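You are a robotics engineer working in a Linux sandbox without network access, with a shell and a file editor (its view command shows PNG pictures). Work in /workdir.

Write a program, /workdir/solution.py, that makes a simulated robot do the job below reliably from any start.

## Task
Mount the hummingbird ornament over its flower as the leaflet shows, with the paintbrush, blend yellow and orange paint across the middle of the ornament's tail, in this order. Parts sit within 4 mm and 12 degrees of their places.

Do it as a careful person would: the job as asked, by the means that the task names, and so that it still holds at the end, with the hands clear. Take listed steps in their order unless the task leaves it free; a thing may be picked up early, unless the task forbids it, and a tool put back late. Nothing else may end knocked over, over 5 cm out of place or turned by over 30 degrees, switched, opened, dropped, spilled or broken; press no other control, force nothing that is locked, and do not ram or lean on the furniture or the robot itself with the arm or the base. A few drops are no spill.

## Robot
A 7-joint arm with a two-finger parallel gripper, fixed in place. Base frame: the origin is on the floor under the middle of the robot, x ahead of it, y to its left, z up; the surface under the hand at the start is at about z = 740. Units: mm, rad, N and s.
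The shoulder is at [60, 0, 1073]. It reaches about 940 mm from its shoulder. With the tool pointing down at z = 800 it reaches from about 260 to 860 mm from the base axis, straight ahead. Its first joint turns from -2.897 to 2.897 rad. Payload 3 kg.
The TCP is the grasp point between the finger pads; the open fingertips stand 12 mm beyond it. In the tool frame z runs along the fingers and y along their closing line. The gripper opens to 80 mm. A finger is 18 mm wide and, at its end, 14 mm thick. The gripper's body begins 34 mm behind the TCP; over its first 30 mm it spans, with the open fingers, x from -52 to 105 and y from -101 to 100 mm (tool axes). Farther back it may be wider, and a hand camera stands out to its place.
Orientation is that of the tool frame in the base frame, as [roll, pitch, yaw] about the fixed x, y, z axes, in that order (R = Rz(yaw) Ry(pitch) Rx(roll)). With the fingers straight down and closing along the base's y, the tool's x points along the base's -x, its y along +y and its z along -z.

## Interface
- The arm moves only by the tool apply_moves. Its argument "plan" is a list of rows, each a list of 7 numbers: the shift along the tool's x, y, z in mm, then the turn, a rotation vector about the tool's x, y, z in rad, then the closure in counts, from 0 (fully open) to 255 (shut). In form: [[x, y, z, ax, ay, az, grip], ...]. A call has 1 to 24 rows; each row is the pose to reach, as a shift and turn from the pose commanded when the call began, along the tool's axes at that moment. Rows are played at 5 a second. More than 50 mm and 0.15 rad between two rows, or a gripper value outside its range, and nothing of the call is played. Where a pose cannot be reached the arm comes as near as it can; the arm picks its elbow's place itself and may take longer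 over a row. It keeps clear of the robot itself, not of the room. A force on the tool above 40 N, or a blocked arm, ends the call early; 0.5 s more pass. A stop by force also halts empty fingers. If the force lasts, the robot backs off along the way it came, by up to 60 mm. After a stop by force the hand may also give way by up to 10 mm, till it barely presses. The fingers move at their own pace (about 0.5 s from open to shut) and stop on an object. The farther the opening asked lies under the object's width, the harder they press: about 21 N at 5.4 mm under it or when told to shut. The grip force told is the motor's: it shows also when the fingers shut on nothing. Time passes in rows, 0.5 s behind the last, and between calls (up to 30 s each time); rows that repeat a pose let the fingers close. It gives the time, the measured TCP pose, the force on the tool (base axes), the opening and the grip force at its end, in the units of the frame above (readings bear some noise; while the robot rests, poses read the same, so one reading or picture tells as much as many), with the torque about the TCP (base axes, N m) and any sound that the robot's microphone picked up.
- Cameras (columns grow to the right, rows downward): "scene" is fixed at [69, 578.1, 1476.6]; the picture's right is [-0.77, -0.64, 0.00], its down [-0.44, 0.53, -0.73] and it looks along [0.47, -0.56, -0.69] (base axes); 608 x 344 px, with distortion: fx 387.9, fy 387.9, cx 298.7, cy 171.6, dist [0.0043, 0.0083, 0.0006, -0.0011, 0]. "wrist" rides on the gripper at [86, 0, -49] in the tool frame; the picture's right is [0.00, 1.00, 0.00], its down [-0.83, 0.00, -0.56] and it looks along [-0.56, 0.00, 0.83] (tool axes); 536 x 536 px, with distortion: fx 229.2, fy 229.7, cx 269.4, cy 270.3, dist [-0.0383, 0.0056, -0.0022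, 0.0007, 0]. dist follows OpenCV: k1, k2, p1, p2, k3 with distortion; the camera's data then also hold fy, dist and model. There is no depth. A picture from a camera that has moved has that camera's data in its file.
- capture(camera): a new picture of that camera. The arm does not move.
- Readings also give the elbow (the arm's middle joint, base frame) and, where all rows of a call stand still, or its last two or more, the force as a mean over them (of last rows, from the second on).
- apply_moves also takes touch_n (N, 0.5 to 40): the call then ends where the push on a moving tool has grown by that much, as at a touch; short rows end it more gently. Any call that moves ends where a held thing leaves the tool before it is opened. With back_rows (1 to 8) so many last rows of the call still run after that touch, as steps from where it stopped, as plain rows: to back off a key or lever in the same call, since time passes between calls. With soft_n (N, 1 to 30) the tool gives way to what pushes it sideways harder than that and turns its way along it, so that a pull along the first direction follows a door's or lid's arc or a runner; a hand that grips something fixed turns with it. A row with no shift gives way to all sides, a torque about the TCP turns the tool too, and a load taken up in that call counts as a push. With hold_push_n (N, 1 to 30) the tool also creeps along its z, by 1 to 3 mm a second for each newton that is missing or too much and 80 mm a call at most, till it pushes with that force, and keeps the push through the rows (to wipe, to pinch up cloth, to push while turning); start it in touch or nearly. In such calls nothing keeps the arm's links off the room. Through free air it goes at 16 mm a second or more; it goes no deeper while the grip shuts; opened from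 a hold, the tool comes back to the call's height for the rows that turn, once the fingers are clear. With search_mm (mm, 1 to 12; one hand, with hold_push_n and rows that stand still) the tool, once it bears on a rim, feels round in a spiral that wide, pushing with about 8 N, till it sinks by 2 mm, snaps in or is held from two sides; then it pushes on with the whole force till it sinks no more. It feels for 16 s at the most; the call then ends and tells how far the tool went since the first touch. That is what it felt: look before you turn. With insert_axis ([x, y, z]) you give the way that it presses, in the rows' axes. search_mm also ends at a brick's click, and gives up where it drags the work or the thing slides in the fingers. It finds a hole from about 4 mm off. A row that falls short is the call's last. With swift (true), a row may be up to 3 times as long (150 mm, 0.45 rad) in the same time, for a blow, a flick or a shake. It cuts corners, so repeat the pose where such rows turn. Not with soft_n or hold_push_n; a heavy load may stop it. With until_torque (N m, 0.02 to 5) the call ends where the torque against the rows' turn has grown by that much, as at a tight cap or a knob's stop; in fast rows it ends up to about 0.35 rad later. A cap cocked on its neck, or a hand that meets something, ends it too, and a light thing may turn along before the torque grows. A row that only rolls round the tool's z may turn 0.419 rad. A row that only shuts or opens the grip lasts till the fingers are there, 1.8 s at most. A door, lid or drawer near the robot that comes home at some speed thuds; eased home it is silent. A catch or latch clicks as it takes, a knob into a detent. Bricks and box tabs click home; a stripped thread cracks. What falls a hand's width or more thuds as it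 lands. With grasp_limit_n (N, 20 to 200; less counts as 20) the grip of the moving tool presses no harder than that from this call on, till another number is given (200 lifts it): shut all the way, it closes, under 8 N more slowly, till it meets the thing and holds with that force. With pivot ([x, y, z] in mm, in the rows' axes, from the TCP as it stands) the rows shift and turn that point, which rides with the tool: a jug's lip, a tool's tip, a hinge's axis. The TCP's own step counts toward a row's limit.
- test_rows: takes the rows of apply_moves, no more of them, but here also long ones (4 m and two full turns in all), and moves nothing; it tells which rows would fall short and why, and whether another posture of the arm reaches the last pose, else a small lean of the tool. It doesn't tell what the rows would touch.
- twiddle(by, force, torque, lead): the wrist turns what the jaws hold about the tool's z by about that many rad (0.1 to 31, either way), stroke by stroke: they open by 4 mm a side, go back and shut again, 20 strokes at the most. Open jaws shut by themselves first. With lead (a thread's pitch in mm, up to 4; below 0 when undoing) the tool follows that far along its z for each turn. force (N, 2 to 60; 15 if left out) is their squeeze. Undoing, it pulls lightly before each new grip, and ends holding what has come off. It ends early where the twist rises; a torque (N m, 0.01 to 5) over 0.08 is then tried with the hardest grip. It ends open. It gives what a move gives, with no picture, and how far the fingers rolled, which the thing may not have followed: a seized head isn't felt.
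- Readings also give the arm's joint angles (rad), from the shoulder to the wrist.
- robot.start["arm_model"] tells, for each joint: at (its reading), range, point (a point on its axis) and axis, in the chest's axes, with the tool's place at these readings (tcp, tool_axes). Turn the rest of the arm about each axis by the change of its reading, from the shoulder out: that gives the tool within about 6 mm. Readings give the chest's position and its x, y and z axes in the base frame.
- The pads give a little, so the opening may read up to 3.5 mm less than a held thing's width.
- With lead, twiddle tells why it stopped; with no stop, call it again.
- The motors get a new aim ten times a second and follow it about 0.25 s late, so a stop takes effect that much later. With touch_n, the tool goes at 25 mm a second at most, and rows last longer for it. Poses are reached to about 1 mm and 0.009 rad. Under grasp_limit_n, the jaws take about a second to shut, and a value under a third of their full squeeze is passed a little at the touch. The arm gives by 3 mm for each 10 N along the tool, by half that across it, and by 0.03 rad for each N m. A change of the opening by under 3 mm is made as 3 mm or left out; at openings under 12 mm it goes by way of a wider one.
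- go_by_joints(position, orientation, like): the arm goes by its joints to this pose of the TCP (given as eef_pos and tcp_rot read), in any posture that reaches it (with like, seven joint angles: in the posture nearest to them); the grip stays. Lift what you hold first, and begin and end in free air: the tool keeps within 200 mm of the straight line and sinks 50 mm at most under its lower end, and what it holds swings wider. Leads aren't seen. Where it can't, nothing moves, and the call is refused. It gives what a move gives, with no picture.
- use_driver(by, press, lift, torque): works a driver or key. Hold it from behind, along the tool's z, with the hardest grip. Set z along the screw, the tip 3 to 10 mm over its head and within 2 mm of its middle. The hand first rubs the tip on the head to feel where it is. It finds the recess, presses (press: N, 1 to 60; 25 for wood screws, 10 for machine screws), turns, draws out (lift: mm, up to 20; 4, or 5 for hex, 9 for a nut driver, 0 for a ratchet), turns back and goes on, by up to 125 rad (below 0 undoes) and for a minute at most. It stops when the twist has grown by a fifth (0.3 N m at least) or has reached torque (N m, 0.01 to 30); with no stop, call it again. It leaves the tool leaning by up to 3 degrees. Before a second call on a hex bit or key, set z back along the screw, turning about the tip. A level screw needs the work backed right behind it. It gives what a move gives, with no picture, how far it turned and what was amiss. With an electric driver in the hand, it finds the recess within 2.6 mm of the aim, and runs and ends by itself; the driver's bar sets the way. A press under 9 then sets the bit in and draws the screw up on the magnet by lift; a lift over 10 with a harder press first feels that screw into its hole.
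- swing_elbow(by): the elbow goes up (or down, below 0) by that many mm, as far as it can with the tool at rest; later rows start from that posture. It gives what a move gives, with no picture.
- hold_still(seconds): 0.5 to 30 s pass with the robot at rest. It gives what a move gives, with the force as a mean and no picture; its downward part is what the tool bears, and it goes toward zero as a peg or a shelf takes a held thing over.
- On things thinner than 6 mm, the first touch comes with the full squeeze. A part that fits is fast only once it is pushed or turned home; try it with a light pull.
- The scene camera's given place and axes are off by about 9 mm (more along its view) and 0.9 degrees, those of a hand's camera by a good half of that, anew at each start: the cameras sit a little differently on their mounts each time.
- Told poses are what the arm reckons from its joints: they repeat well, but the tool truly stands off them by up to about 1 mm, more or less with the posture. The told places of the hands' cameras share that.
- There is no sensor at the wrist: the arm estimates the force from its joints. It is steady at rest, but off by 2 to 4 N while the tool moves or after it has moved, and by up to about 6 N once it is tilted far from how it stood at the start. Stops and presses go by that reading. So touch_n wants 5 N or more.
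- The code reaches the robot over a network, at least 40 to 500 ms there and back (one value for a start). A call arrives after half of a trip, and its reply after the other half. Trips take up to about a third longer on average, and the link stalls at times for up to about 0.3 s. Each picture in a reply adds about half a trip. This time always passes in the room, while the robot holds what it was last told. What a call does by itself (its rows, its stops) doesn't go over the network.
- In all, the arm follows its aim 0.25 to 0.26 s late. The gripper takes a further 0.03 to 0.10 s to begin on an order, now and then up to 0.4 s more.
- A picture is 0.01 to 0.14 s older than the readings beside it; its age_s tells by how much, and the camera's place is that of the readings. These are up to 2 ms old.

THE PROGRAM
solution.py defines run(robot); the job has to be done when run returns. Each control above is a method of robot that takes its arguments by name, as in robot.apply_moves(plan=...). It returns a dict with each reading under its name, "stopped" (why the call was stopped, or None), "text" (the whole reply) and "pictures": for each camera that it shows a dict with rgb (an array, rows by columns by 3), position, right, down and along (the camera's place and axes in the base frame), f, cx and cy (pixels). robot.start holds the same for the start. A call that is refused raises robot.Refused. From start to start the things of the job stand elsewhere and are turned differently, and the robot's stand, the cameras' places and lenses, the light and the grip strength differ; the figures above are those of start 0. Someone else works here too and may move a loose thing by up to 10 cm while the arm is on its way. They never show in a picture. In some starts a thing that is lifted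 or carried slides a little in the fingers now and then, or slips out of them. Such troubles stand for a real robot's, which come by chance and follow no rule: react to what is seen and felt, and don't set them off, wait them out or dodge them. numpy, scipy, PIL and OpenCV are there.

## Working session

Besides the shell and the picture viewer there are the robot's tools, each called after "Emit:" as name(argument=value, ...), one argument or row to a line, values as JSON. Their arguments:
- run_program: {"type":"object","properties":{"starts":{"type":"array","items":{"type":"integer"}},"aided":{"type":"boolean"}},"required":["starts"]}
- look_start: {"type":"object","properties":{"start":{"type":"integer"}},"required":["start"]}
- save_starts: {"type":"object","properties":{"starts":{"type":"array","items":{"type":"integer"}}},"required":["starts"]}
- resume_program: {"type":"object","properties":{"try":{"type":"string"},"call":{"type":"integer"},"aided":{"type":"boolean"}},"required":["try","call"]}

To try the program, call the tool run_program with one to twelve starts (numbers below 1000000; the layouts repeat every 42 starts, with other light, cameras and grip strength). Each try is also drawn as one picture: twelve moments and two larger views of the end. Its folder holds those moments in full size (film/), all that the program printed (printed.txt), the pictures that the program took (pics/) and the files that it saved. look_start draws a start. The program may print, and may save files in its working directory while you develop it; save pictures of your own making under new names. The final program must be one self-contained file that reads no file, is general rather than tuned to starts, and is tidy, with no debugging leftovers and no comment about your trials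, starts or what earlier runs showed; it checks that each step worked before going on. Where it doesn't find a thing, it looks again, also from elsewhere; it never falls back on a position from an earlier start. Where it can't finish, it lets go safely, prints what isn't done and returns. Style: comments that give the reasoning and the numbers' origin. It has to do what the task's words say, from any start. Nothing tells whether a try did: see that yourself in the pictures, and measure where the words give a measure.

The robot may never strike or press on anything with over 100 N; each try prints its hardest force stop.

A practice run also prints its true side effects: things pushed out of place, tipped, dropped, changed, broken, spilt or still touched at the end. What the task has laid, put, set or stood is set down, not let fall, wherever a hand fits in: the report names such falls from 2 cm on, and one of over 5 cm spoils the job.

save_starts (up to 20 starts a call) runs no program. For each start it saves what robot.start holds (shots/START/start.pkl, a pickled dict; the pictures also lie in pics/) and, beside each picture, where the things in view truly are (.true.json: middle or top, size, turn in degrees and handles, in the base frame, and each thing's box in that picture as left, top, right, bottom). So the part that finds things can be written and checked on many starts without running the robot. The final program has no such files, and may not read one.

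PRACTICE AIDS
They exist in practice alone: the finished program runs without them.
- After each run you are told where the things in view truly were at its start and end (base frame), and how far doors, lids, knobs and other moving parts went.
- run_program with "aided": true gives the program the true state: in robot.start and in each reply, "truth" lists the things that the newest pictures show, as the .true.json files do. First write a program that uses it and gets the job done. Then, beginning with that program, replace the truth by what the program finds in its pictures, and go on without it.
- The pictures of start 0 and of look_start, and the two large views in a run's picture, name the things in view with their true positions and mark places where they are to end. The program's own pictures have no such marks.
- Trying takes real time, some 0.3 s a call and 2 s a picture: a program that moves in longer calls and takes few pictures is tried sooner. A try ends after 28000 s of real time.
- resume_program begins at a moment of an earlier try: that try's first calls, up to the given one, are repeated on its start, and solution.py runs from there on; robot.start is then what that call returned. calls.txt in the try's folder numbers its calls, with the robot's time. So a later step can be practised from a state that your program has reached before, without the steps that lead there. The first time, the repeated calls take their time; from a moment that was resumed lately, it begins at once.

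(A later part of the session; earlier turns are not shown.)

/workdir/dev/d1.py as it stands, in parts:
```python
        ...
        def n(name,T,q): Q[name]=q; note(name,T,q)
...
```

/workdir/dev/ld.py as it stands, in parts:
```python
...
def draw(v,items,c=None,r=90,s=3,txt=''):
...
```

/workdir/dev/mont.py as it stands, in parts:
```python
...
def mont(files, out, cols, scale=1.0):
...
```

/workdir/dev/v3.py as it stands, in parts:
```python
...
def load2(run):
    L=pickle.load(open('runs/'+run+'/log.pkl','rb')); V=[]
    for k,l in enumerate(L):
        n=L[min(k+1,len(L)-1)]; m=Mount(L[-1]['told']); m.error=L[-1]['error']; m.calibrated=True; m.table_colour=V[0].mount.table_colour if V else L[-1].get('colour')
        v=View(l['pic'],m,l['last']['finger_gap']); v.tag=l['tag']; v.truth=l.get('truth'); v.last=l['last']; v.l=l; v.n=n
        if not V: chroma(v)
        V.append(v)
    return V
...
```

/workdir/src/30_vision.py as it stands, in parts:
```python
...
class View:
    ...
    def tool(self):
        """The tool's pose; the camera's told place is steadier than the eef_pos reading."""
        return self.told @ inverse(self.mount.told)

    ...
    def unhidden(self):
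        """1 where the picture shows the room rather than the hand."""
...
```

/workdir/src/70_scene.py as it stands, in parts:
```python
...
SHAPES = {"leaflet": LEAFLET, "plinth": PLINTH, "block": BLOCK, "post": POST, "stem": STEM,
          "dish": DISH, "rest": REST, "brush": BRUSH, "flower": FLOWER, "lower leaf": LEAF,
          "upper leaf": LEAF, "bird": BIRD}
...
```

Emit:
run_program(
  starts=[0,5],
  aided=true,
)

```text
start 0: the program ran to its end; ended at 644 s after 308 calls; force stops 0; side effects: none; picture: runs/014_start0/film.png
truly, at the start (base frame, mm): slate plinth middle [620.0, 14.0, 750.0], turned -92.0 degrees; oak post middle [649.0, 235.0, 789.0], turned -70.0 degrees; flower stem middle [666.0, 188.0, 778.0], turned -70.0 degrees; clay leaf middle [510.0, 130.0, 746.0], turned 104.0 degrees; clay leaf middle [369.0, 218.0, 746.0], turned -167.0 degrees; clay flower middle [505.0, 429.0, 755.0], turned 115.0 degrees; hummingbird ornament middle [388.0, 13.0, 758.0], turned 173.0 degrees; paintbrush middle [610.0, -210.0, 753.0], turned -146.0 degrees; paint dish middle [588.0, -168.0, 745.0], turned 4.0 degrees; brush rest middle [570.0, -280.0, 750.0], turned 0.0 degrees
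truly, at the end (base frame, mm): slate plinth middle [620.0, 14.0, 750.0], turned -92.0 degrees; oak post middle [626.0, 48.0, 789.0], turned -92.0 degrees; flower stem middle [611.0, -17.0, 778.0], turned 174.0 degrees; clay leaf middle [590.0, -15.0, 778.0], turned 174.0 degrees; clay leaf middle [610.0, -38.0, 766.0], turned -92.0 degrees; clay flower middle [610.0, -17.0, 815.0], turned -8.0 degrees; hummingbird ornament middle [628.0, 40.0, 849.0], turned -92.0 degrees; paintbrush middle [610.0, -210.0, 753.0], turned -146.0 degrees; paint dish middle [588.0, -168.0, 745.0], turned 4.0 degrees; leaflet middle [848.0, 136.0, 873.0], turned -93.0 degrees; drying block middle [640.0, 258.0, 749.0], turned -70.0 degrees; brush rest middle [570.0, -280.0, 750.0], turned 0.0 degrees
p p80 q0.98 [-0.1, 0.0] 0.1 truth d[0.5, 1.9, -0.9] yaw179.0 tilt0 z[814.0, 827.0] 
    try #249 [0.0, 0.8] rim 0.0
    grip p81 q0.99 [-0.0, 0.0] 0.1 truth d[0.6, 2.5, -0.3] yaw179.0 tilt1 z[814.0, 828.0] 
    try #251 [-0.0, -0.8] IN
    home at 0.3 F0.8
    sight upper leaf p82 0.83 [-0.14, -0.51, 0.13] [1.7, 2.4, 3.2] truth d[1.1, 1.6, 0.2] yaw179.0 tilt5 z[769.0, 787.0]
found flower p83 [505.0, 430.0, 755.0] tilt 0 truth d[-0.4, 0.5, 0.4] yaw115.0 tilt0 z[740.0, 770.0]
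  take flower #258 at [0.0, 0.0, 27.0] z [0.07, -0.16, -0.98] y [0.92, 0.38, 0.0]
    #265 1 {'grasp_limit_n': 25.0} -> z766.9 gap41.4 F[-1.2, 0.9, -0.7] 
  insert flower #266 [(0.0, 0), (0.0, 0)]
    grip p86 q0.72 [-0.2, 0.3] -0.2 truth d[-0.7, 1.2, 0.0] yaw-8.0 tilt5 z[830.0, 865.0] 
    sight stem p86 0.92 [0.43, -0.13, 0.0] [0.4, 1.3, -0.0] 
    grip p87 q0.74 [-0.2, 0.2] -0.2 truth d[-0.9, 1.9, 0.5] yaw-8.0 tilt4 z[821.0, 855.0] 
    sight stem p87 0.92 [0.32, -0.19, 0.0] [0.6, 1.1, 0.2] 
    try #272 [0.0, 0.0] IN
    home at -1.5 F1.7
    sight flower p88 0.87 [-0.32, 0.25, -1.55] [-0.1, 0.3, -6.2] truth d[-0.1, 0.6, 0.3] yaw-8.0 tilt0 z[800.0, 830.0]
found bird p90 [387.0, 14.0, 757.0] tilt 51 truth d[-1.2, 0.9, -1.2] yaw173.0 tilt51 z[685.0, 830.0]
  take bird #280 at [4.0, -23.0, 48.5] z [0.77, 0.48, -0.42] y [-0.0, -0.66, -0.75]
    #286 1 {'grasp_limit_n': 25.0} -> z783.5 gap3.4 F[-0.3, 1.8, -0.2] 
  insert bird #287 [(0.8, 0)]
    grip p93 q0.91 [0.2, -1.1] -1.0 truth d[-0.4, 0.6, -0.0] yaw-92.0 tilt1 z[856.0, 925.0] 
    sight post p93 0.86 [0.11, -0.02, 0.0] [0.1, 0.0, 0.5] 
    grip p94 q0.93 [0.3, -0.0] -0.2 truth d[0.4, 0.5, -0.1] yaw-92.0 tilt1 z[845.0, 913.0] 
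    sight post p94 0.74 [0.05, 0.03, 0.0] [-0.0, 0.2, 0.8] 
    try #293 [0.0, 0.0] rim -0.4
    grip p95 q0.91 [-0.2, 0.7] -0.5 truth d[0.5, 0.6, -1.0] yaw-92.0 tilt2 z[835.0, 904.0] felt
    grip p96 q0.93 [-0.1, -0.1] 0.4 truth d[0.3, 0.3, -0.8] yaw-92.0 tilt1 z[844.0, 914.0] 
    sight post p96 0.77 [0.02, 0.07, 0.0] [-0.1, 0.2, 1.4] 
    grip p97 q0.91 [0.4, -0.1] -0.1 truth d[0.1, 0.2, -0.8] yaw-92.0 tilt1 z[846.0, 913.0] 
    sight post p97 0.80 [0.1, 0.06, 0.0] [-0.1, -0.0, 0.2] 
    try #300 [0.0, 0.0] rim -0.3
    grip p98 q0.91 [-0.4, -0.1] 0.5 truth d[0.3, 0.9, -0.1] yaw-93.0 tilt0 z[836.0, 904.0] 
    try #302 [0.8, 0.1] IN
    home at -2.1 F0.5
    sight bird p99 0.88 [-0.22, -0.07, -1.56] [-0.9, 0.6, -0.3] truth d[-0.0, 0.2, 0.1] yaw-92.0 tilt0 z[816.0, 882.0]
pictures 101 real 1110 robot 643.7

start 5: the program ran to its end; ended at 417 s after 220 calls; force stops 0; side effects: none; picture: runs/014_start5/film.png
truly, at the start (base frame, mm): slate plinth middle [597.0, 56.0, 750.0], turned -97.0 degrees; oak post middle [640.0, 245.0, 789.0], turned -90.0 degrees; flower stem middle [640.0, 195.0, 778.0], turned -90.0 degrees; clay leaf middle [421.0, 189.0, 746.0], turned 45.0 degrees; clay leaf middle [504.0, 191.0, 746.0], turned 6.0 degrees; clay flower middle [471.0, -39.0, 755.0], turned 169.0 degrees; hummingbird ornament middle [662.0, 478.0, 758.0], turned 60.0 degrees; paintbrush middle [519.0, -195.0, 754.0], turned -155.0 degrees
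truly, at the end (base frame, mm): slate plinth middle [597.0, 56.0, 750.0], turned -97.0 degrees; oak post middle [606.0, 90.0, 789.0], turned -96.0 degrees; flower stem middle [585.0, 27.0, 778.0], turned 173.0 degrees; clay leaf middle [564.0, 30.0, 778.0], turned 173.0 degrees; clay leaf middle [583.0, 6.0, 766.0], turned -96.0 degrees; clay flower middle [584.0, 27.0, 815.0], turned 173.0 degrees; hummingbird ornament middle [662.0, 478.0, 758.0], turned 60.0 degrees; paintbrush middle [519.0, -195.0, 754.0], turned -155.0 degrees; leaflet middle [784.0, 108.0, 873.0], turned -90.0 degrees; drying block middle [640.0, 270.0, 749.0], turned -90.0 degrees; paint dish middle [470.0, -161.0, 745.0], turned 14.0 degrees; brush rest middle [570.0, -280.0, 750.0], turned 0.0 degrees
  sight stem p68 0.62 [0.11, -0.25, 0.36] [2.0, 0.7, 0.6] truth d[-0.5, 1.5, -0.0] yaw173.0 tilt3 z[744.0, 812.0]
SETBACK the stem was not to be seen under the flower
  insert flower #185 [(0.1, 0), (0.1, 0)]
    grip p69 q0.63 [0.6, 0.2] 5.5 truth d[-0.1, -2.0, -2.6] yaw125.0 tilt10 z[832.0, 872.0] 
    PLINTH True [1.98, 0.43, 0.0] [0.0, 0.0, 0.0]
    sight stem p69 0.00 [0.0, 0.0, 0.0] [0.0, 0.0, 0.0] 
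    sight stem p70 0.00 [0.0, 0.0, 0.0] [0.0, 0.0, 0.0] truth d[1.1, -0.1, -0.4] yaw173.0 tilt3 z[744.0, 812.0]
    PLINTH True [-1.84, -0.25, 0.0] [0.0, 0.0, -0.1]
    sight stem p71 0.65 [0.02, -0.28, -0.21] [2.0, -0.2, 1.8] truth d[-0.4, 2.0, -0.6] yaw173.0 tilt3 z[744.0, 812.0]
SETBACK the stem was not to be seen under the flower
  insert flower #193 [(0.0, 0), (0.0, 0)]
    grip p72 q0.64 [-0.2, -0.5] 0.4 truth d[0.4, -3.0, -2.3] yaw125.0 tilt7 z[834.0, 870.0] 
    PLINTH True [1.97, 0.08, 0.0] [0.0, 0.0, 0.0]
    sight stem p72 0.70 [0.1, -0.4, 0.0] [1.2, 0.2, 0.0] 
    grip p73 q0.63 [0.3, -0.4] 0.8 truth d[-0.4, -2.3, -2.6] yaw126.0 tilt6 z[824.0, 859.0] 
    sight stem p73 0.36 [0.14, -0.31, 0.0] [0.8, 0.3, -0.0] 
    sight stem p74 1.00 [0.07, -0.19, -0.15] [1.6, 0.6, -0.4] truth d[-0.0, -0.8, -0.5] yaw173.0 tilt3 z[744.0, 812.0]
SETBACK the stem was not to be seen under the flower
  insert flower #200 [(0.0, 0), (0.0, 0)]
    grip p75 q0.67 [0.0, 0.3] -0.2 truth d[-0.2, -1.9, -2.4] yaw126.0 tilt6 z[834.0, 868.0] 
    sight stem p75 0.68 [0.1, -0.44, 0.0] [1.5, 0.3, -0.0] 
    grip p76 q0.66 [0.1, -0.3] -0.1 truth d[0.3, -2.3, -1.5] yaw127.0 tilt5 z[824.0, 858.0] 
    sight stem p76 0.93 [0.15, -0.41, 0.0] [1.2, 0.4, -0.0] 
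    try #206 [0.0, 0.0] rim -1.5
    grip p77 q0.74 [1.9, -1.5] 1.3 truth d[-0.3, 0.1, -0.2] yaw127.0 tilt5 z[813.0, 847.0] felt
    grip p78 q0.74 [0.2, -0.1] 0.2 truth d[-0.1, -0.9, 0.6] yaw127.0 tilt5 z[822.0, 856.0] 
    sight stem p78 0.54 [0.12, -0.3, 0.0] [0.8, 0.3, -0.1] 
    grip p79 q0.82 [-0.1, 0.1] 0.2 truth d[1.3, 0.9, 0.4] yaw172.0 tilt3 z[822.0, 855.0] 
    sight stem p79 0.86 [0.16, -0.07, 0.0] [0.2, 0.5, -0.0] 
    grip p80 q0.88 [-0.2, 0.1] 0.2 truth d[1.5, 0.2, -0.3] yaw173.0 tilt2 z[823.0, 855.0] 
    sight stem p80 0.76 [0.14, -0.06, 0.0] [0.2, 0.4, 0.0] 
    try #214 [0.0, 0.0] IN
    home at -2.4 F6.1
    PLINTH True [-0.27, -2.01, 0.0] [0.0, 0.0, -0.1]
    sight flower p81 0.86 [-0.21, 0.36, -1.91] [1.4, -0.7, -0.6] truth d[0.4, 0.1, 0.1] yaw173.0 tilt2 z[799.0, 831.0]
pictures 83 real 722 robot 416.9
```

```bash
cd /workdir; cut -c1-130 runs/014_start0/printed.txt | head -150
```

```text
  overview p 0
bearings 13 cam [0.63, 2.87, -2.55] [0.6, 0.5, 0.4] missing []
found post p13 [649.0, 236.0, 789.0] tilt 0 truth d[-0.1, 0.9, -0.0] yaw-70.0 tilt0 z[744.0, 834.0]
  take post #29 at [0.0, 0.0, 62.0] z [0.0, -0.17, -0.98] y [1.0, 0.0, 0.0]
    #36 1 {'grasp_limit_n': 25.0} -> z805.6 gap14.1 F[-0.2, 1.0, -0.1] 
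  insert post #37 [(0.0, 0)]
    grip p16 q1.00 [-0.1, -0.1] -0.2 truth d[-0.9, 1.1, -0.3] yaw-92.0 tilt0 z[782.0, 872.0] 
    grip p17 q1.00 [0.1, 0.0] 0.1 truth d[-1.2, 0.9, 0.4] yaw-92.0 tilt0 z[771.0, 861.0] 
    try #42 [0.0, 0.0] IN
    home at 0.7 F-0.6
    sight post p18 0.88 [-0.0, 0.25, -0.19] [1.3, -0.1, 0.3] truth d[-2.0, 0.3, -0.8] yaw-92.0 tilt0 z[744.0, 834.0]
found stem p19 [666.0, 189.0, 778.0] tilt 0 truth d[0.1, 0.8, -0.0] yaw-70.0 tilt0 z[744.0, 812.0]
  take stem #49 at [0.0, 0.0, 40.0] z [0.0, -0.17, -0.98] y [1.0, 0.0, 0.0]
    #56 1 {'grasp_limit_n': 25.0} -> z783.9 gap8.0 F[-0.4, 0.7, -0.6] 
  insert stem #57 [(0.1, 0)]
    grip p22 q1.00 [0.0, -0.0] 0.0 truth d[0.0, 2.5, -0.8] yaw178.0 tilt1 z[782.0, 850.0] 
    grip p23 q1.00 [-0.0, -0.0] 0.0 truth d[-0.2, 2.2, -0.4] yaw179.0 tilt1 z[772.0, 841.0] 
    try #64 [0.0, 0.0] rim -0.4
    grip p24 q0.99 [0.1, -0.4] 0.4 truth d[0.0, 2.0, -1.1] yaw178.0 tilt1 z[763.0, 831.0] felt
    grip p25 q1.00 [-0.0, -0.0] -0.1 truth d[-0.2, 2.4, -0.8] yaw178.0 tilt1 z[772.0, 840.0] 
    try #69 [0.0, 0.0] rim 0.0
    grip p26 q0.99 [0.0, 0.1] 0.1 truth d[-0.5, 2.1, -0.7] yaw178.0 tilt1 z[763.0, 831.0] 
    try #71 [0.0, 0.8] IN
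    home at -0.3 F0.8
    sight stem p27 1.00 [-0.06, 0.31, 0.29] [-0.2, -0.5, -0.3] truth d[-0.3, 1.8, -0.3] yaw178.0 tilt0 z[744.0, 812.0]
found lower leaf p28 [369.0, 220.0, 746.0] tilt 0 truth d[0.5, 1.8, 0.5] yaw-167.0 tilt0 z[740.0, 753.0]
  take lower leaf #77 at [-1.3, 0.0, 15.4] z [0.17, 0.0, -0.98] y [0.0, 1.0, 0.0]
    #85 1 {'grasp_limit_n': 25.0} -> z755.5 gap15.6 F[1.4, 0.1, 0.0] 
  insert lower leaf #86 [(np.float64(1.6), 12)]
    grip p31 q0.83 [-1.7, 2.3] 10.6 truth d[-0.0, -0.1, -0.6] yaw-92.0 tilt10 z[823.0, 846.0] 
    sight stem p31 0.84 [0.2, 0.32, 0.0] [-0.3, 0.8, -0.6] 
  PUT DOWN lower leaf #90 [410.0, -392.32, 740.0] [0.0, 0.0, 120.0]
    grip p32 q0.96 [0.1, 0.0] -0.6 truth d[-0.2, 1.8, 0.1] yaw120.0 tilt1 z[769.0, 783.0] 
    #94 17 {'touch_n': 5.5} -> z757.0 gap15.6 F[-0.6, 0.0, 1.7] stopped in row 17: the force on the tool changed by as much as was
SETBACK the lower leaf has turned too far in the fingers
found lower leaf p33 [401.0, -376.0, 746.0] tilt 0 truth d[1.1, -0.3, 0.1] yaw120.0 tilt0 z[740.0, 753.0]
  take lower leaf #100 at [0.0, 0.0, 13.5] z [0.0, 0.0, -1.0] y [0.0, -1.0, 0.0]
    #106 1 {'grasp_limit_n': 25.0} -> z753.1 gap16.0 F[0.2, -0.2, 1.3] 
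  insert lower leaf #107 [(np.float64(0.8), 12)]
    grip p36 q0.97 [-0.6, 0.3] 0.4 truth d[-0.5, 2.8, -0.5] yaw-91.0 tilt1 z[833.0, 847.0] 
    PLINTH True [2.83, -0.31, 0.0] [0.0, 0.0, 0.1]
    sight stem p36 0.00 [0.0, 0.0, 0.0] [0.0, 0.0, 0.0] 
    sight stem p37 0.00 [0.0, 0.0, 0.0] [0.0, 0.0, 0.0] truth d[-1.0, -2.6, -0.6] yaw178.0 tilt0 z[744.0, 812.0]
    PLINTH True [4.55, 0.32, 0.0] [0.0, 0.0, -0.1]
    sight stem p38 0.00 [-0.0, -0.2, -0.21] [1.9, -0.0, 1.0] truth d[-2.2, -7.2, -0.8] yaw178.0 tilt0 z[744.0, 812.0]
    PLINTH True [-7.85, -0.01, 0.0] [0.0, 0.0, 0.0]
    sight stem p39 0.36 [-0.1, -0.29, 0.23] [1.7, -0.5, -2.7] truth d[-1.9, 1.1, -0.4] yaw178.0 tilt0 z[744.0, 812.0]
SETBACK the stem does not sit in its place
  PUT DOWN lower leaf #116 [335.0, 467.32, 740.0] [-0.0, -0.0, -120.0]
    grip p40 q0.89 [0.7, 0.8] -1.9 truth d[0.3, 2.3, 0.3] yaw-120.0 tilt4 z[765.0, 783.0] 
found stem p41 [611.0, -16.0, 777.0] tilt 0 truth d[0.3, 0.6, -0.6] yaw178.0 tilt0 z[744.0, 812.0]
  take stem #125 at [0.0, 0.0, 40.0] z [-0.34, 0.0, -0.94] y [0.0, 1.0, 0.0]
    #131 1 {'grasp_limit_n': 25.0} -> z783.7 gap8.0 F[-1.6, -0.7, 0.9] 
  insert stem #132 [(0.1, 0)]
    grip p44 q0.88 [1.1, 2.0] -4.8 truth d[0.4, 1.7, -2.6] yaw178.0 tilt1 z[782.0, 850.0] 
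    grip p45 q0.87 [0.1, -0.0] 0.2 truth d[0.0, 2.6, -2.4] yaw178.0 tilt5 z[773.0, 842.0] 
    try #137 [0.0, 0.0] IN
    home at 4.0 F3.0
    sight stem p46 0.87 [0.0, 0.01, -1.9] [-0.2, 0.5, -1.3] truth d[-0.3, -0.1, -2.5] yaw178.0 tilt0 z[744.0, 812.0]
found lower leaf p47 [325.0, 450.0, 747.0] tilt 0 truth d[-0.1, 1.7, 1.2] yaw-119.0 tilt0 z[740.0, 753.0]
  take lower leaf #145 at [0.0, 0.0, 13.5] z [0.0, 0.0, -1.0] y [0.0, -1.0, 0.0]
    #151 1 {'grasp_limit_n': 25.0} -> z753.8 gap15.6 F[1.2, 0.8, -0.5] 
  insert lower leaf #152 [(np.float64(0.8), 9)]
    #153 24 {} -> z870.2 gap0.0 F[-0.1, 0.1, -0.4] stopped in row 5: the held thing left the tool; the commanded pose is 
SETBACK the arm was stopped on its way
found lower leaf p50 [390.0, 415.0, 746.0] tilt 0 truth d[0.3, 0.8, 2.5] yaw-139.0 tilt168 z[731.0, 756.0]
  take lower leaf #156 at [0.0, 0.0, 13.5] z [0.0, 0.0, -1.0] y [0.0, -1.0, 0.0]
    #162 1 {'grasp_limit_n': 25.0} -> z752.8 gap16.0 F[0.8, -0.7, 1.3] 
  insert lower leaf #163 [(np.float64(0.8), 9)]
    grip p53 q0.81 [0.2, -3.5] 1.0 truth d[-0.4, 2.4, 6.3] yaw-91.0 tilt168 z[824.0, 849.0] 
    PLINTH True [2.66, -0.58, 0.0] [0.0, 0.0, 0.1]
    sight stem p53 0.00 [0.0, 0.0, 0.0] [0.0, 0.0, 0.0] 
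    sight stem p54 0.00 [0.0, 0.0, 0.0] [0.0, 0.0, 0.0] truth d[-1.0, -2.5, -0.6] yaw178.0 tilt0 z[744.0, 812.0]
    PLINTH True [4.76, 0.28, 0.0] [0.0, 0.0, -0.0]
    sight stem p55 0.00 [0.0, 0.0, 0.0] [0.0, 0.0, 0.0] truth d[-0.8, -7.3, -0.6] yaw178.0 tilt0 z[744.0, 812.0]
    PLINTH True [-7.63, 0.12, 0.0] [0.0, 0.0, -0.1]
    sight stem p56 0.13 [-0.15, -0.01, -0.03] [0.1, -0.5, -1.6] truth d[-0.6, 0.8, -0.6] yaw178.0 tilt0 z[744.0, 812.0]
SETBACK the stem does not sit in its place
  PUT DOWN lower leaf #171 [404.0, 274.76, 752.78] [-13.0, 15.1, -1.7]
    grip p57 q0.74 [0.3, 0.4] -1.4 truth d[1.7, 2.7, 7.4] yaw-8.0 tilt145 z[752.0, 800.0] 
    #177 18 {'touch_n': 5.5} -> z768.0 gap16.0 F[-0.1, 1.1, 0.8] stopped in row 13: the force on the tool changed by as much as wa
found stem p58 [611.0, -16.0, 777.0] tilt 0 truth d[0.5, 0.8, -0.6] yaw178.0 tilt0 z[744.0, 812.0]
  take stem #183 at [0.0, 0.0, 40.0] z [-0.34, 0.0, -0.94] y [0.0, 1.0, 0.0]
    #189 1 {'grasp_limit_n': 25.0} -> z783.8 gap8.0 F[0.7, -0.9, 1.0] 
  insert stem #190 [(0.1, 0)]
    grip p61 q1.00 [-0.2, -0.5] 0.3 truth d[0.2, 0.0, -0.5] yaw178.0 tilt0 z[782.0, 850.0] 
    grip p62 q1.00 [0.1, 0.0] 0.2 truth d[-0.4, -0.5, -0.2] yaw178.0 tilt1 z[772.0, 840.0] 
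    try #195 [0.0, 0.0] IN
    home at 0.5 F-1.0
    sight stem p63 0.93 [-0.02, -0.04, 0.63] [-0.1, 0.0, -0.4] truth d[-0.1, 0.5, 0.1] yaw178.0 tilt0 z[744.0, 812.0]
    WATCH moved lower leaf 9
found lower leaf p65 [427.0, 271.0, 754.0] tilt 16 truth d[1.2, 0.2, 10.2] yaw-3.0 tilt168 z[731.0, 756.0]
  take lower leaf #204 at [1.0, 0.0, 13.4] z [-0.17, 0.0, -0.98] y [0.0, -1.0, 0.0]
    #211 1 {'grasp_limit_n': 25.0} -> z765.0 gap15.2 F[-0.1, 1.2, 0.6] 
  insert lower leaf #212 [(0.7, 12)]
    grip p68 q0.67 [-0.1, 0.1] 0.4 truth d[-0.7, 2.4, 10.6] yaw-91.0 tilt173 z[820.0, 838.0] 
    PLINTH True [-1.51, -0.12, 0.0] [0.0, 0.0, -0.1]
    sight stem p68 0.88 [-0.0, -0.06, 0.0] [-0.1, -0.0, -0.0] 
    grip p69 q0.61 [-0.0, -0.0] -0.0 truth d[-1.1, 2.5, 10.8] yaw-91.0 tilt174 z[811.0, 828.0] 
    sight stem p69 0.78 [0.02, -0.14, 0.0] [0.2, 0.0, -0.1] 
    try #217 [0.0, 0.0] IN
    home at 12.2 F1.7
    sight lower leaf p70 0.69 [-0.38, 0.54, 2.22] [-0.3, -1.4, -0.1] truth d[-0.5, 4.0, 3.6] yaw-92.0 tilt172 z[754.0, 775.0]
found upper leaf p71 [510.0, 130.0, 746.0] tilt 0 truth d[0.3, -0.1, 0.5] yaw104.0 tilt0 z[740.0, 753.0]
  take upper leaf #224 at [0.0, 0.0, 17.0] z [0.0, -0.0, -1.0] y [1.0, 0.0, 0.0]
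    #230 1 {'grasp_limit_n': 25.0} -> z757.4 gap15.6 F[-0.4, 0.0, 1.1] 
  insert upper leaf #231 [(np.float64(0.2), 0)]
    grip p74 q0.97 [-0.8, 6.9] -0.5 truth d[0.8, 2.2, -0.2] yaw178.0 tilt1 z[826.0, 840.0] 
    sight stem p74 0.66 [0.01, 0.26, 0.0] [-0.7, 0.0, 0.1] 
    grip p75 q0.97 [-0.1, 0.1] -0.1 truth d[1.3, 2.2, -0.1] yaw179.0 tilt1 z[824.0, 837.0] 
    sight stem p75 1.00 [0.52, 0.19, 0.0] [-0.9, 2.0, -0.1] 
    grip p76 q0.98 [0.0, 0.0] -0.1 truth d[0.7, 2.5, -0.1] yaw179.0 tilt1 z[824.0, 837.0] 
    sight stem p76 0.99 [0.49, 0.13, 0.0] [-0.8, 1.9, 0.1] 
    try #239 [0.0, 0.0] rim -0.9
    grip p77 q0.97 [0.1, -0.8] 1.4 truth d[0.4, 1.9, -0.7] yaw179.0 tilt2 z[813.0, 828.0] felt
    grip p78 q0.98 [-0.3, 0.2] 0.6 truth d[0.4, 1.9, -0.0] yaw179.0 tilt2 z[823.0, 838.0] 
    sight stem p78 0.94 [0.49, 0.16, 0.0] [-1.0, 1.8, -0.0] 
    grip p79 q0.99 [-0.2, 0.1] 0.3 truth d[0.4, 2.1, 0.1] yaw179.0 tilt0 z[823.0, 836.0] 
    sight stem p79 0.99 [0.5, 0.12, 0.0] [-1.0, 1.9, -0.2] 
    try #246 [0.0, 0.0] rim -0.1
    grip p80 q0.98 [-0.1, 0.0] 0.1 truth d[0.5, 1.9, -0.9] yaw179.0 tilt0 z[814.0, 827.0] 
    try #249 [0.0, 0.8] rim 0.0
    grip p81 q0.99 [-0.0, 0.0] 0.1 truth d[0.6, 2.5, -0.3] yaw179.0 tilt1 z[814.0, 828.0] 
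    try #251 [-0.0, -0.8] IN
    home at 0.3 F0.8
    sight upper leaf p82 0.83 [-0.14, -0.51, 0.13] [1.7, 2.4, 3.2] truth d[1.1, 1.6, 0.2] yaw179.0 tilt5 z[769.0, 787.0]
found flower p83 [505.0, 430.0, 755.0] tilt 0 truth d[-0.4, 0.5, 0.4] yaw115.0 tilt0 z[740.0, 770.0]
  take flower #258 at [0.0, 0.0, 27.0] z [0.07, -0.16, -0.98] y [0.92, 0.38, 0.0]
    #265 1 {'grasp_limit_n': 25.0} -> z766.9 gap41.4 F[-1.2, 0.9, -0.7] 
  insert flower #266 [(0.0, 0), (0.0, 0)]
    grip p86 q0.72 [-0.2, 0.3] -0.2 truth d[-0.7, 1.2, 0.0] yaw-8.0 tilt5 z[830.0, 865.0] 
    sight stem p86 0.92 [0.43, -0.13, 0.0] [0.4, 1.3, -0.0] 
    grip p87 q0.74 [-0.2, 0.2] -0.2 truth d[-0.9, 1.9, 0.5] yaw-8.0 tilt4 z[821.0, 855.0] 
    sight stem p87 0.92 [0.32, -0.19, 0.0] [0.6, 1.1, 0.2] 
    try #272 [0.0, 0.0] IN
    home at -1.5 F1.7
    sight flower p88 0.87 [-0.32, 0.25, -1.55] [-0.1, 0.3, -6.2] truth d[-0.1, 0.6, 0.3] yaw-8.0 tilt0 z[800.0, 830.0]
found bird p90 [387.0, 14.0, 757.0] tilt 51 truth d[-1.2, 0.9, -1.2] yaw173.0 tilt51 z[685.0, 830.0]
  take bird #280 at [4.0, -23.0, 48.5] z [0.77, 0.48, -0.42] y [-0.0, -0.66, -0.75]
    #286 1 {'grasp_limit_n': 25.0} -> z783.5 gap3.4 F[-0.3, 1.8, -0.2] 
  insert bird #287 [(0.8, 0)]
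    grip p93 q0.91 [0.2, -1.1] -1.0 truth d[-0.4, 0.6, -0.0] yaw-92.0 tilt1 z[856.0, 925.0] 
    sight post p93 0.86 [0.11, -0.02, 0.0] [0.1, 0.0, 0.5] 
    grip p94 q0.93 [0.3, -0.0] -0.2 truth d[0.4, 0.5, -0.1] yaw-92.0 tilt1 z[845.0, 913.0] 
    sight post p94 0.74 [0.05, 0.03, 0.0] [-0.0, 0.2, 0.8] 
    try #293 [0.0, 0.0] rim -0.4
    grip p95 q0.91 [-0.2, 0.7] -0.5 truth d[0.5, 0.6, -1.0] yaw-92.0 tilt2 z[835.0, 904.0] felt
    grip p96 q0.93 [-0.1, -0.1] 0.4 truth d[0.3, 0.3, -0.8] yaw-92.0 tilt1 z[844.0, 914.0] 
    sight post p96 0.77 [0.02, 0.07, 0.0] [-0.1, 0.2, 1.4] 
    grip p97 q0.91 [0.4, -0.1] -0.1 truth d[0.1, 0.2, -0.8] yaw-92.0 tilt1 z[846.0, 913.0] 
```

```bash
cd /workdir && grep -v "^found\|take \|grasp_limit" runs/014_start5/printed.txt | cut -c1-110 | head -100; python3 dev/v3.py 014_start0 36,37,38,44,50,86 200 1.3 3 290
```

```text
  overview p 0
bearings 13 cam [-1.6, -0.36, 8.21] [0.2, -0.1, -0.2] missing []
  insert post #37 [(0.0, 0)]
    grip p16 q0.81 [-0.4, 0.2] 0.5 truth d[0.9, 1.3, -0.3] yaw-97.0 tilt0 z[781.0, 871.0] 
    grip p17 q0.95 [0.0, 0.0] 0.0 truth d[1.7, 0.8, -0.7] yaw-97.0 tilt0 z[772.0, 862.0] 
    try #42 [0.0, 0.0] IN
    home at -0.2 F0.9
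    sight post p18 0.82 [0.56, -0.08, -0.41] [-0.4, -0.4, 0.0] truth d[1.6, 0.8, -0.8] yaw-96.0 tilt0 z[744.0,
  insert stem #55 [(0.1, 0)]
    grip p22 q0.96 [-1.4, -2.2] 3.8 truth d[-0.1, -0.9, 1.7] yaw173.0 tilt0 z[782.0, 850.0] 
    grip p23 q0.94 [0.1, 0.1] 0.4 truth d[0.4, -1.0, 2.0] yaw173.0 tilt4 z[770.0, 838.0] 
    try #61 [0.0, 0.0] rim 2.3
    grip p24 q0.91 [-3.2, 1.3] 2.4 truth d[-1.1, -2.8, -0.1] yaw173.0 tilt4 z[762.0, 830.0] felt
    grip p25 q0.96 [-0.2, -0.1] -0.6 truth d[-0.8, -3.2, 0.2] yaw173.0 tilt4 z[771.0, 840.0] 
    grip p26 q0.87 [0.1, 0.1] 0.6 truth d[0.4, -3.2, -0.6] yaw173.0 tilt6 z[771.0, 840.0] 
    try #67 [0.0, 0.0] IN
    home at 8.4 F2.0
    sight stem p27 0.90 [-0.01, 0.01, 1.37] [-0.5, 0.1, 0.5] truth d[0.4, 0.5, 1.0] yaw173.0 tilt0 z[744.0, 81
  insert lower leaf #81 [(np.float64(0.4), 6)]
    grip p31 q0.98 [-0.4, -0.0] 0.2 truth d[0.7, 0.9, 0.2] yaw-97.0 tilt0 z[833.0, 846.0] 
    sight stem p31 0.81 [0.14, 0.13, 0.0] [-0.5, 0.5, -0.1] 
    grip p32 q0.96 [-0.3, 0.1] -0.1 truth d[0.2, 0.4, -0.9] yaw-97.0 tilt1 z[824.0, 838.0] 
    sight stem p32 0.78 [0.02, 0.04, 0.0] [-0.3, 0.1, -0.0] 
    try #87 [0.0, 0.0] IN
    home at 6.5 F1.0
    sight lower leaf p33 0.86 [-0.46, -0.42, 0.09] [0.1, -0.3, 0.3] truth d[0.5, 1.5, 0.3] yaw-96.0 tilt0 z[76
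  insert upper leaf #102 [(0.1, 0)]
    grip p37 q0.93 [-1.7, 0.6] 0.9 truth d[0.7, -0.7, -1.5] yaw173.0 tilt0 z[834.0, 848.0] 
    sight stem p37 0.91 [0.04, -0.01, 0.0] [0.0, 0.2, -0.1] 
    grip p38 q0.91 [-0.0, 0.0] 0.1 truth d[1.5, -0.6, -0.9] yaw173.0 tilt1 z[825.0, 838.0] 
    sight stem p38 0.80 [0.01, 0.0, 0.0] [-0.1, 0.1, -0.0] 
    try #108 [0.0, 0.0] IN
    home at -0.7 F2.2
    sight upper leaf p39 0.64 [0.2, 0.29, -1.7] [-0.7, 1.4, -2.1] truth d[2.1, -0.5, -1.1] yaw173.0 tilt7 z[76
  insert flower #122 [(0.1, 0), (0.1, 0)]
    grip p43 q0.90 [-0.6, 0.3] -0.0 truth d[0.2, 0.4, 0.4] yaw128.0 tilt0 z[833.0, 864.0] 
    sight stem p43 0.51 [0.04, 0.09, 0.0] [-0.2, 0.2, -0.1] 
    grip p44 q0.88 [-0.3, 0.1] -0.1 truth d[0.6, 0.0, -0.4] yaw128.0 tilt0 z[824.0, 854.0] 
    sight stem p44 0.00 [-0.06, 0.16, 0.0] [-0.4, -0.1, 0.1] 
    sight stem p45 0.00 [-0.06, 0.11, -0.03] [-0.5, -0.3, -0.0] truth d[1.5, 0.2, -0.4] yaw173.0 tilt3 z[744.0
    sight stem p46 0.63 [0.15, -0.15, 0.6] [2.2, 1.0, 1.0] truth d[-0.3, 0.9, 0.2] yaw173.0 tilt3 z[744.0, 812
SETBACK the stem was not to be seen under the flower
  insert flower #131 [(0.1, 0), (0.1, 0)]
    grip p47 q0.88 [-0.1, 0.1] -0.2 truth d[0.4, -0.4, -0.3] yaw128.0 tilt0 z[834.0, 864.0] 
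    PLINTH True [1.69, -0.12, 0.0] [0.0, 0.0, 0.2]
    sight stem p47 0.70 [0.04, 0.07, 0.0] [-0.1, 0.2, -0.0] 
    grip p48 q0.90 [-0.0, -0.0] 0.0 truth d[0.9, -0.6, -0.2] yaw128.0 tilt0 z[824.0, 854.0] 
    sight stem p48 0.00 [-0.04, 0.07, 0.0] [-0.3, -0.1, -0.0] 
    sight stem p49 0.00 [-0.03, 0.01, -0.01] [-0.3, -0.4, -0.9] truth d[1.3, 0.0, -0.4] yaw173.0 tilt3 z[744.0
    PLINTH True [-1.81, -0.2, 0.0] [0.0, 0.0, -0.2]
    sight stem p50 0.64 [0.19, -0.26, 0.75] [2.1, 1.1, 1.3] truth d[-0.6, 1.0, 0.4] yaw173.0 tilt3 z[744.0, 81
SETBACK the stem was not to be seen under the flower
  insert flower #141 [(0.1, 0), (0.1, 0)]
    grip p51 q0.88 [-0.0, 0.1] -0.1 truth d[0.8, -0.7, -0.8] yaw128.0 tilt0 z[835.0, 865.0] 
    PLINTH True [1.86, 0.14, 0.0] [0.0, 0.0, 0.2]
    sight stem p51 0.00 [-0.0, 0.15, 0.0] [-0.4, 0.0, 0.1] 
    sight stem p52 0.85 [0.08, -0.26, -0.61] [1.4, 0.3, -1.4] truth d[-0.1, -0.4, -1.0] yaw173.0 tilt3 z[744.0
SETBACK the stem was not to be seen under the flower
  insert flower #146 [(0.1, 0), (0.1, 0)]
    grip p53 q0.89 [-0.0, -0.0] 0.0 truth d[0.6, -0.5, -0.8] yaw128.0 tilt1 z[834.0, 865.0] 
    sight stem p53 0.54 [0.03, 0.03, 0.0] [-0.0, 0.1, 0.1] 
    grip p54 q0.88 [-0.0, -0.0] 0.3 truth d[0.4, 0.0, -0.7] yaw128.0 tilt0 z[824.0, 855.0] 
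    sight stem p54 0.00 [0.08, 0.03, 0.0] [-0.1, 0.2, 0.4] 
    sight stem p55 0.00 [0.14, -0.0, 0.0] [-0.1, 0.9, 5.0] truth d[0.9, -0.6, -0.4] yaw173.0 tilt3 z[744.0, 81
    sight stem p56 0.65 [0.15, -0.24, 0.81] [2.1, 0.9, 1.8] truth d[-0.4, 1.0, 0.4] yaw173.0 tilt3 z[744.0, 81
SETBACK the stem was not to be seen under the flower
  insert flower #155 [(0.1, 0), (0.1, 0)]
    grip p57 q0.88 [-0.0, 0.0] -0.1 truth d[1.4, -0.4, -0.3] yaw128.0 tilt0 z[835.0, 865.0] 
    PLINTH True [1.64, 0.3, 0.0] [0.0, 0.0, 0.2]
    sight stem p57 0.57 [0.05, 0.11, 0.0] [-0.3, 0.2, -0.0] 
    grip p58 q0.87 [0.1, -0.0] -0.0 truth d[0.8, -0.4, -0.2] yaw128.0 tilt0 z[824.0, 854.0] 
    sight stem p58 0.00 [-0.04, 0.12, 0.0] [-0.3, -0.1, 0.1] 
    sight stem p59 0.00 [0.02, 0.06, 0.0] [-0.5, 0.1, 1.8] truth d[1.4, -0.3, -0.4] yaw173.0 tilt3 z[744.0, 81
    PLINTH True [-1.9, 0.13, 0.0] [0.0, 0.0, -0.2]
    sight stem p60 0.61 [0.16, -0.21, 0.46] [2.2, 0.9, 1.1] truth d[-0.3, 1.2, 0.1] yaw173.0 tilt3 z[744.0, 81
SETBACK the stem was not to be seen under the flower
  insert flower #165 [(0.1, 0), (0.1, 0)]
    grip p61 q0.85 [-0.1, 0.0] 0.0 truth d[0.5, -0.8, -0.6] yaw128.0 tilt0 z[835.0, 865.0] 
    PLINTH True [2.1, -0.16, 0.0] [0.0, 0.0, 0.2]
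    sight stem p61 0.67 [0.03, 0.14, 0.0] [-0.4, 0.1, 0.1] 
    grip p62 q0.88 [0.1, -0.0] 0.0 truth d[1.0, 0.0, -0.1] yaw128.0 tilt0 z[824.0, 854.0] 
    sight stem p62 0.00 [0.0, 0.04, 0.0] [-0.3, -0.1, 0.1] 
    sight stem p63 0.00 [0.11, -0.05, 0.0] [-0.2, 0.4, 2.9] truth d[1.0, -0.7, -0.4] yaw173.0 tilt3 z[744.0, 8
    PLINTH True [-2.13, -0.14, 0.0] [0.0, 0.0, -0.1]
    sight stem p64 0.61 [0.16, -0.13, 0.64] [2.1, 1.0, 1.1] truth d[-0.4, 1.2, 0.2] yaw173.0 tilt3 z[744.0, 81
SETBACK the stem was not to be seen under the flower
  insert flower #175 [(0.1, 0), (0.1, 0)]
    grip p65 q0.68 [-1.5, 2.5] -1.0 truth d[-0.3, -2.0, -2.5] yaw128.0 tilt7 z[831.0, 867.0] 
    PLINTH True [1.84, 0.22, 0.0] [0.0, 0.0, 0.1]
    sight stem p65 0.60 [0.05, 0.1, 0.0] [-0.2, 0.2, 0.1] 
    grip p66 q0.69 [0.1, -0.0] 0.2 truth d[-0.4, -1.7, -3.1] yaw127.0 tilt7 z[824.0, 859.0] 
    sight stem p66 0.00 [0.0, 0.0, 0.0] [0.0, 0.0, 0.0] 
    sight stem p67 0.00 [0.0, 0.0, 0.0] [0.0, 0.0, 0.0] truth d[1.1, -0.3, -0.4] yaw173.0 tilt3 z[744.0, 812.0
    PLINTH True [-2.16, -0.33, 0.0] [0.0, 0.0, -0.0]
    sight stem p68 0.62 [0.11, -0.25, 0.36] [2.0, 0.7, 0.6] truth d[-0.5, 1.5, -0.0] yaw173.0 tilt3 z[744.0, 8
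SETBACK the stem was not to be seen under the flower
  insert flower #185 [(0.1, 0), (0.1, 0)]
    grip p69 q0.63 [0.6, 0.2] 5.5 truth d[-0.1, -2.0, -2.6] yaw125.0 tilt10 z[832.0, 872.0] 
    PLINTH True [1.98, 0.43, 0.0] [0.0, 0.0, 0.0]
    sight stem p69 0.00 [0.0, 0.0, 0.0] [0.0, 0.0, 0.0] 
```

View /workdir/dev/a.png

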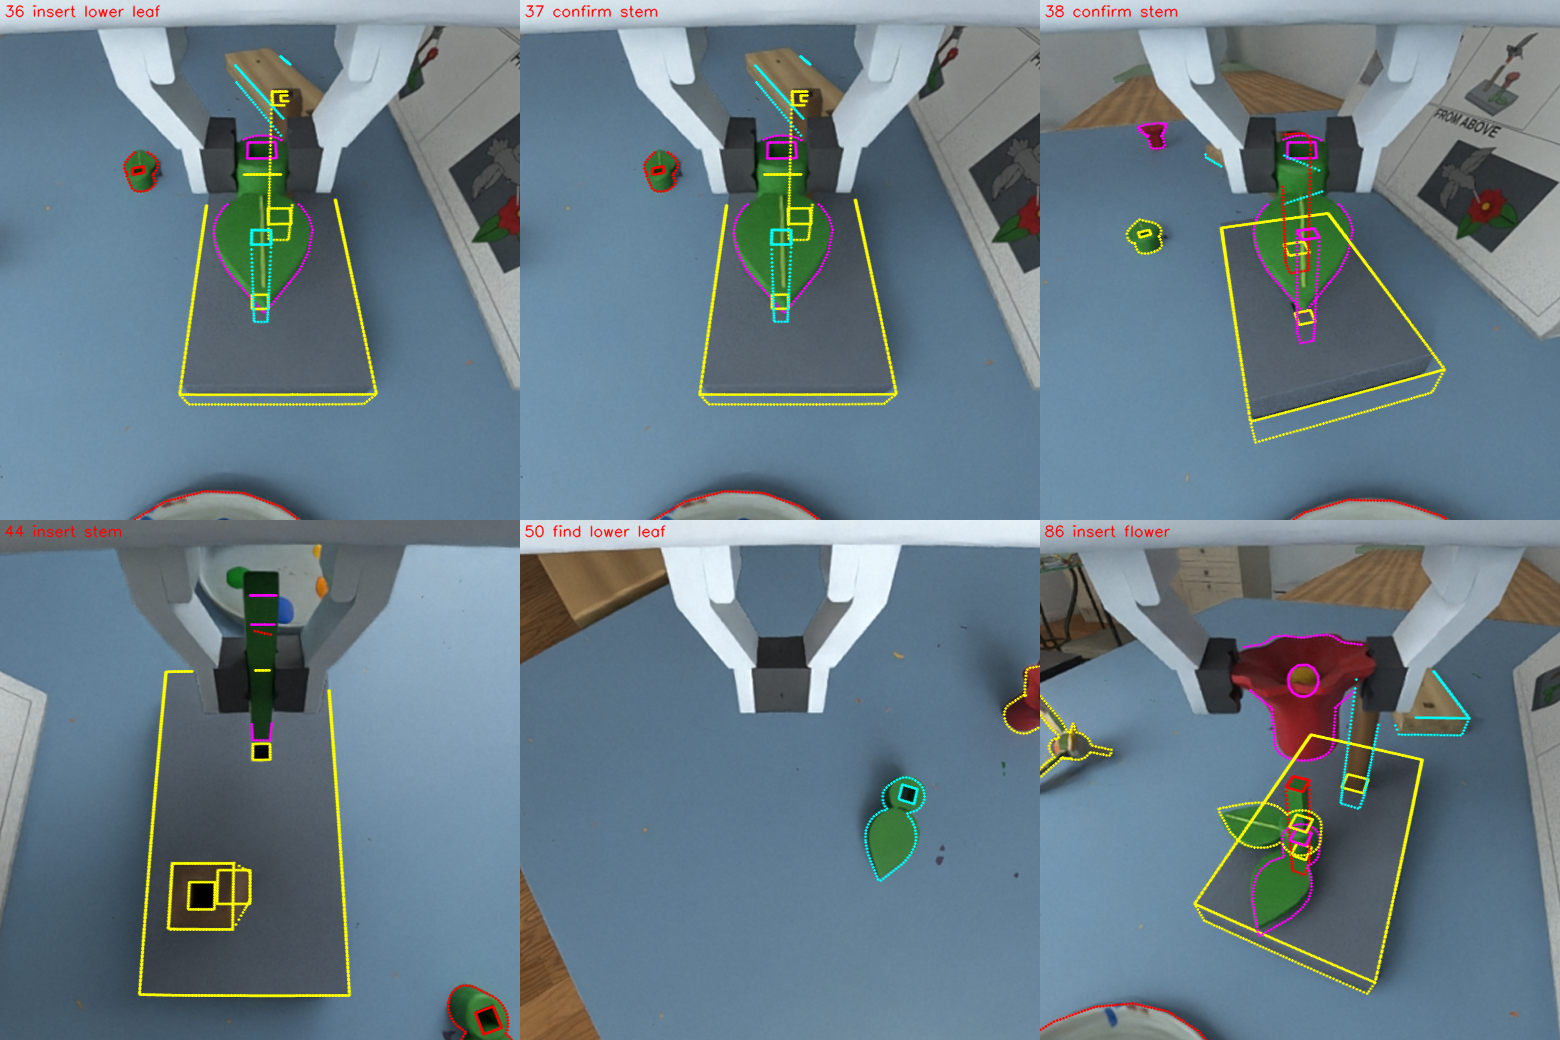

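```bash
cd /workdir && cat > dev/h4.py <<'EOF'
__name__='x'
exec(open('/workdir/dev/v3.py').read())
ims=[]
for run,k in [('014_start0',22),('014_start0',44),('014_start0',61),('014_start5',22),('014_start5',16),('014_start0',86),('014_start5',65),('014_start5',43)]:
    V=load2(run); v=V[k]; sh=SHAPES[v.l['held']]
    im=draw(v,[(sh,v.tool@v.l['grip']),(sh,v.tool@v.n['grip'])],c=(268,385),r=115,s=2,txt=f'{run[-6:]} {k}')
    m=cv2.warpAffine(v.unhidden(),np.float32([[2,0,-(268-115)*2],[0,2,-(385-115)*2]]),(460,460))[::-1,::-1]
    e=cv2.Canny((m*255).astype(np.uint8),50,100); im[e>0]=(0,0,255); ims.append(im[:,70:390])
mont(ims,'dev/a.png',4,1.2)
EOF
python3 dev/h4.py
```

```text
(no output)
```

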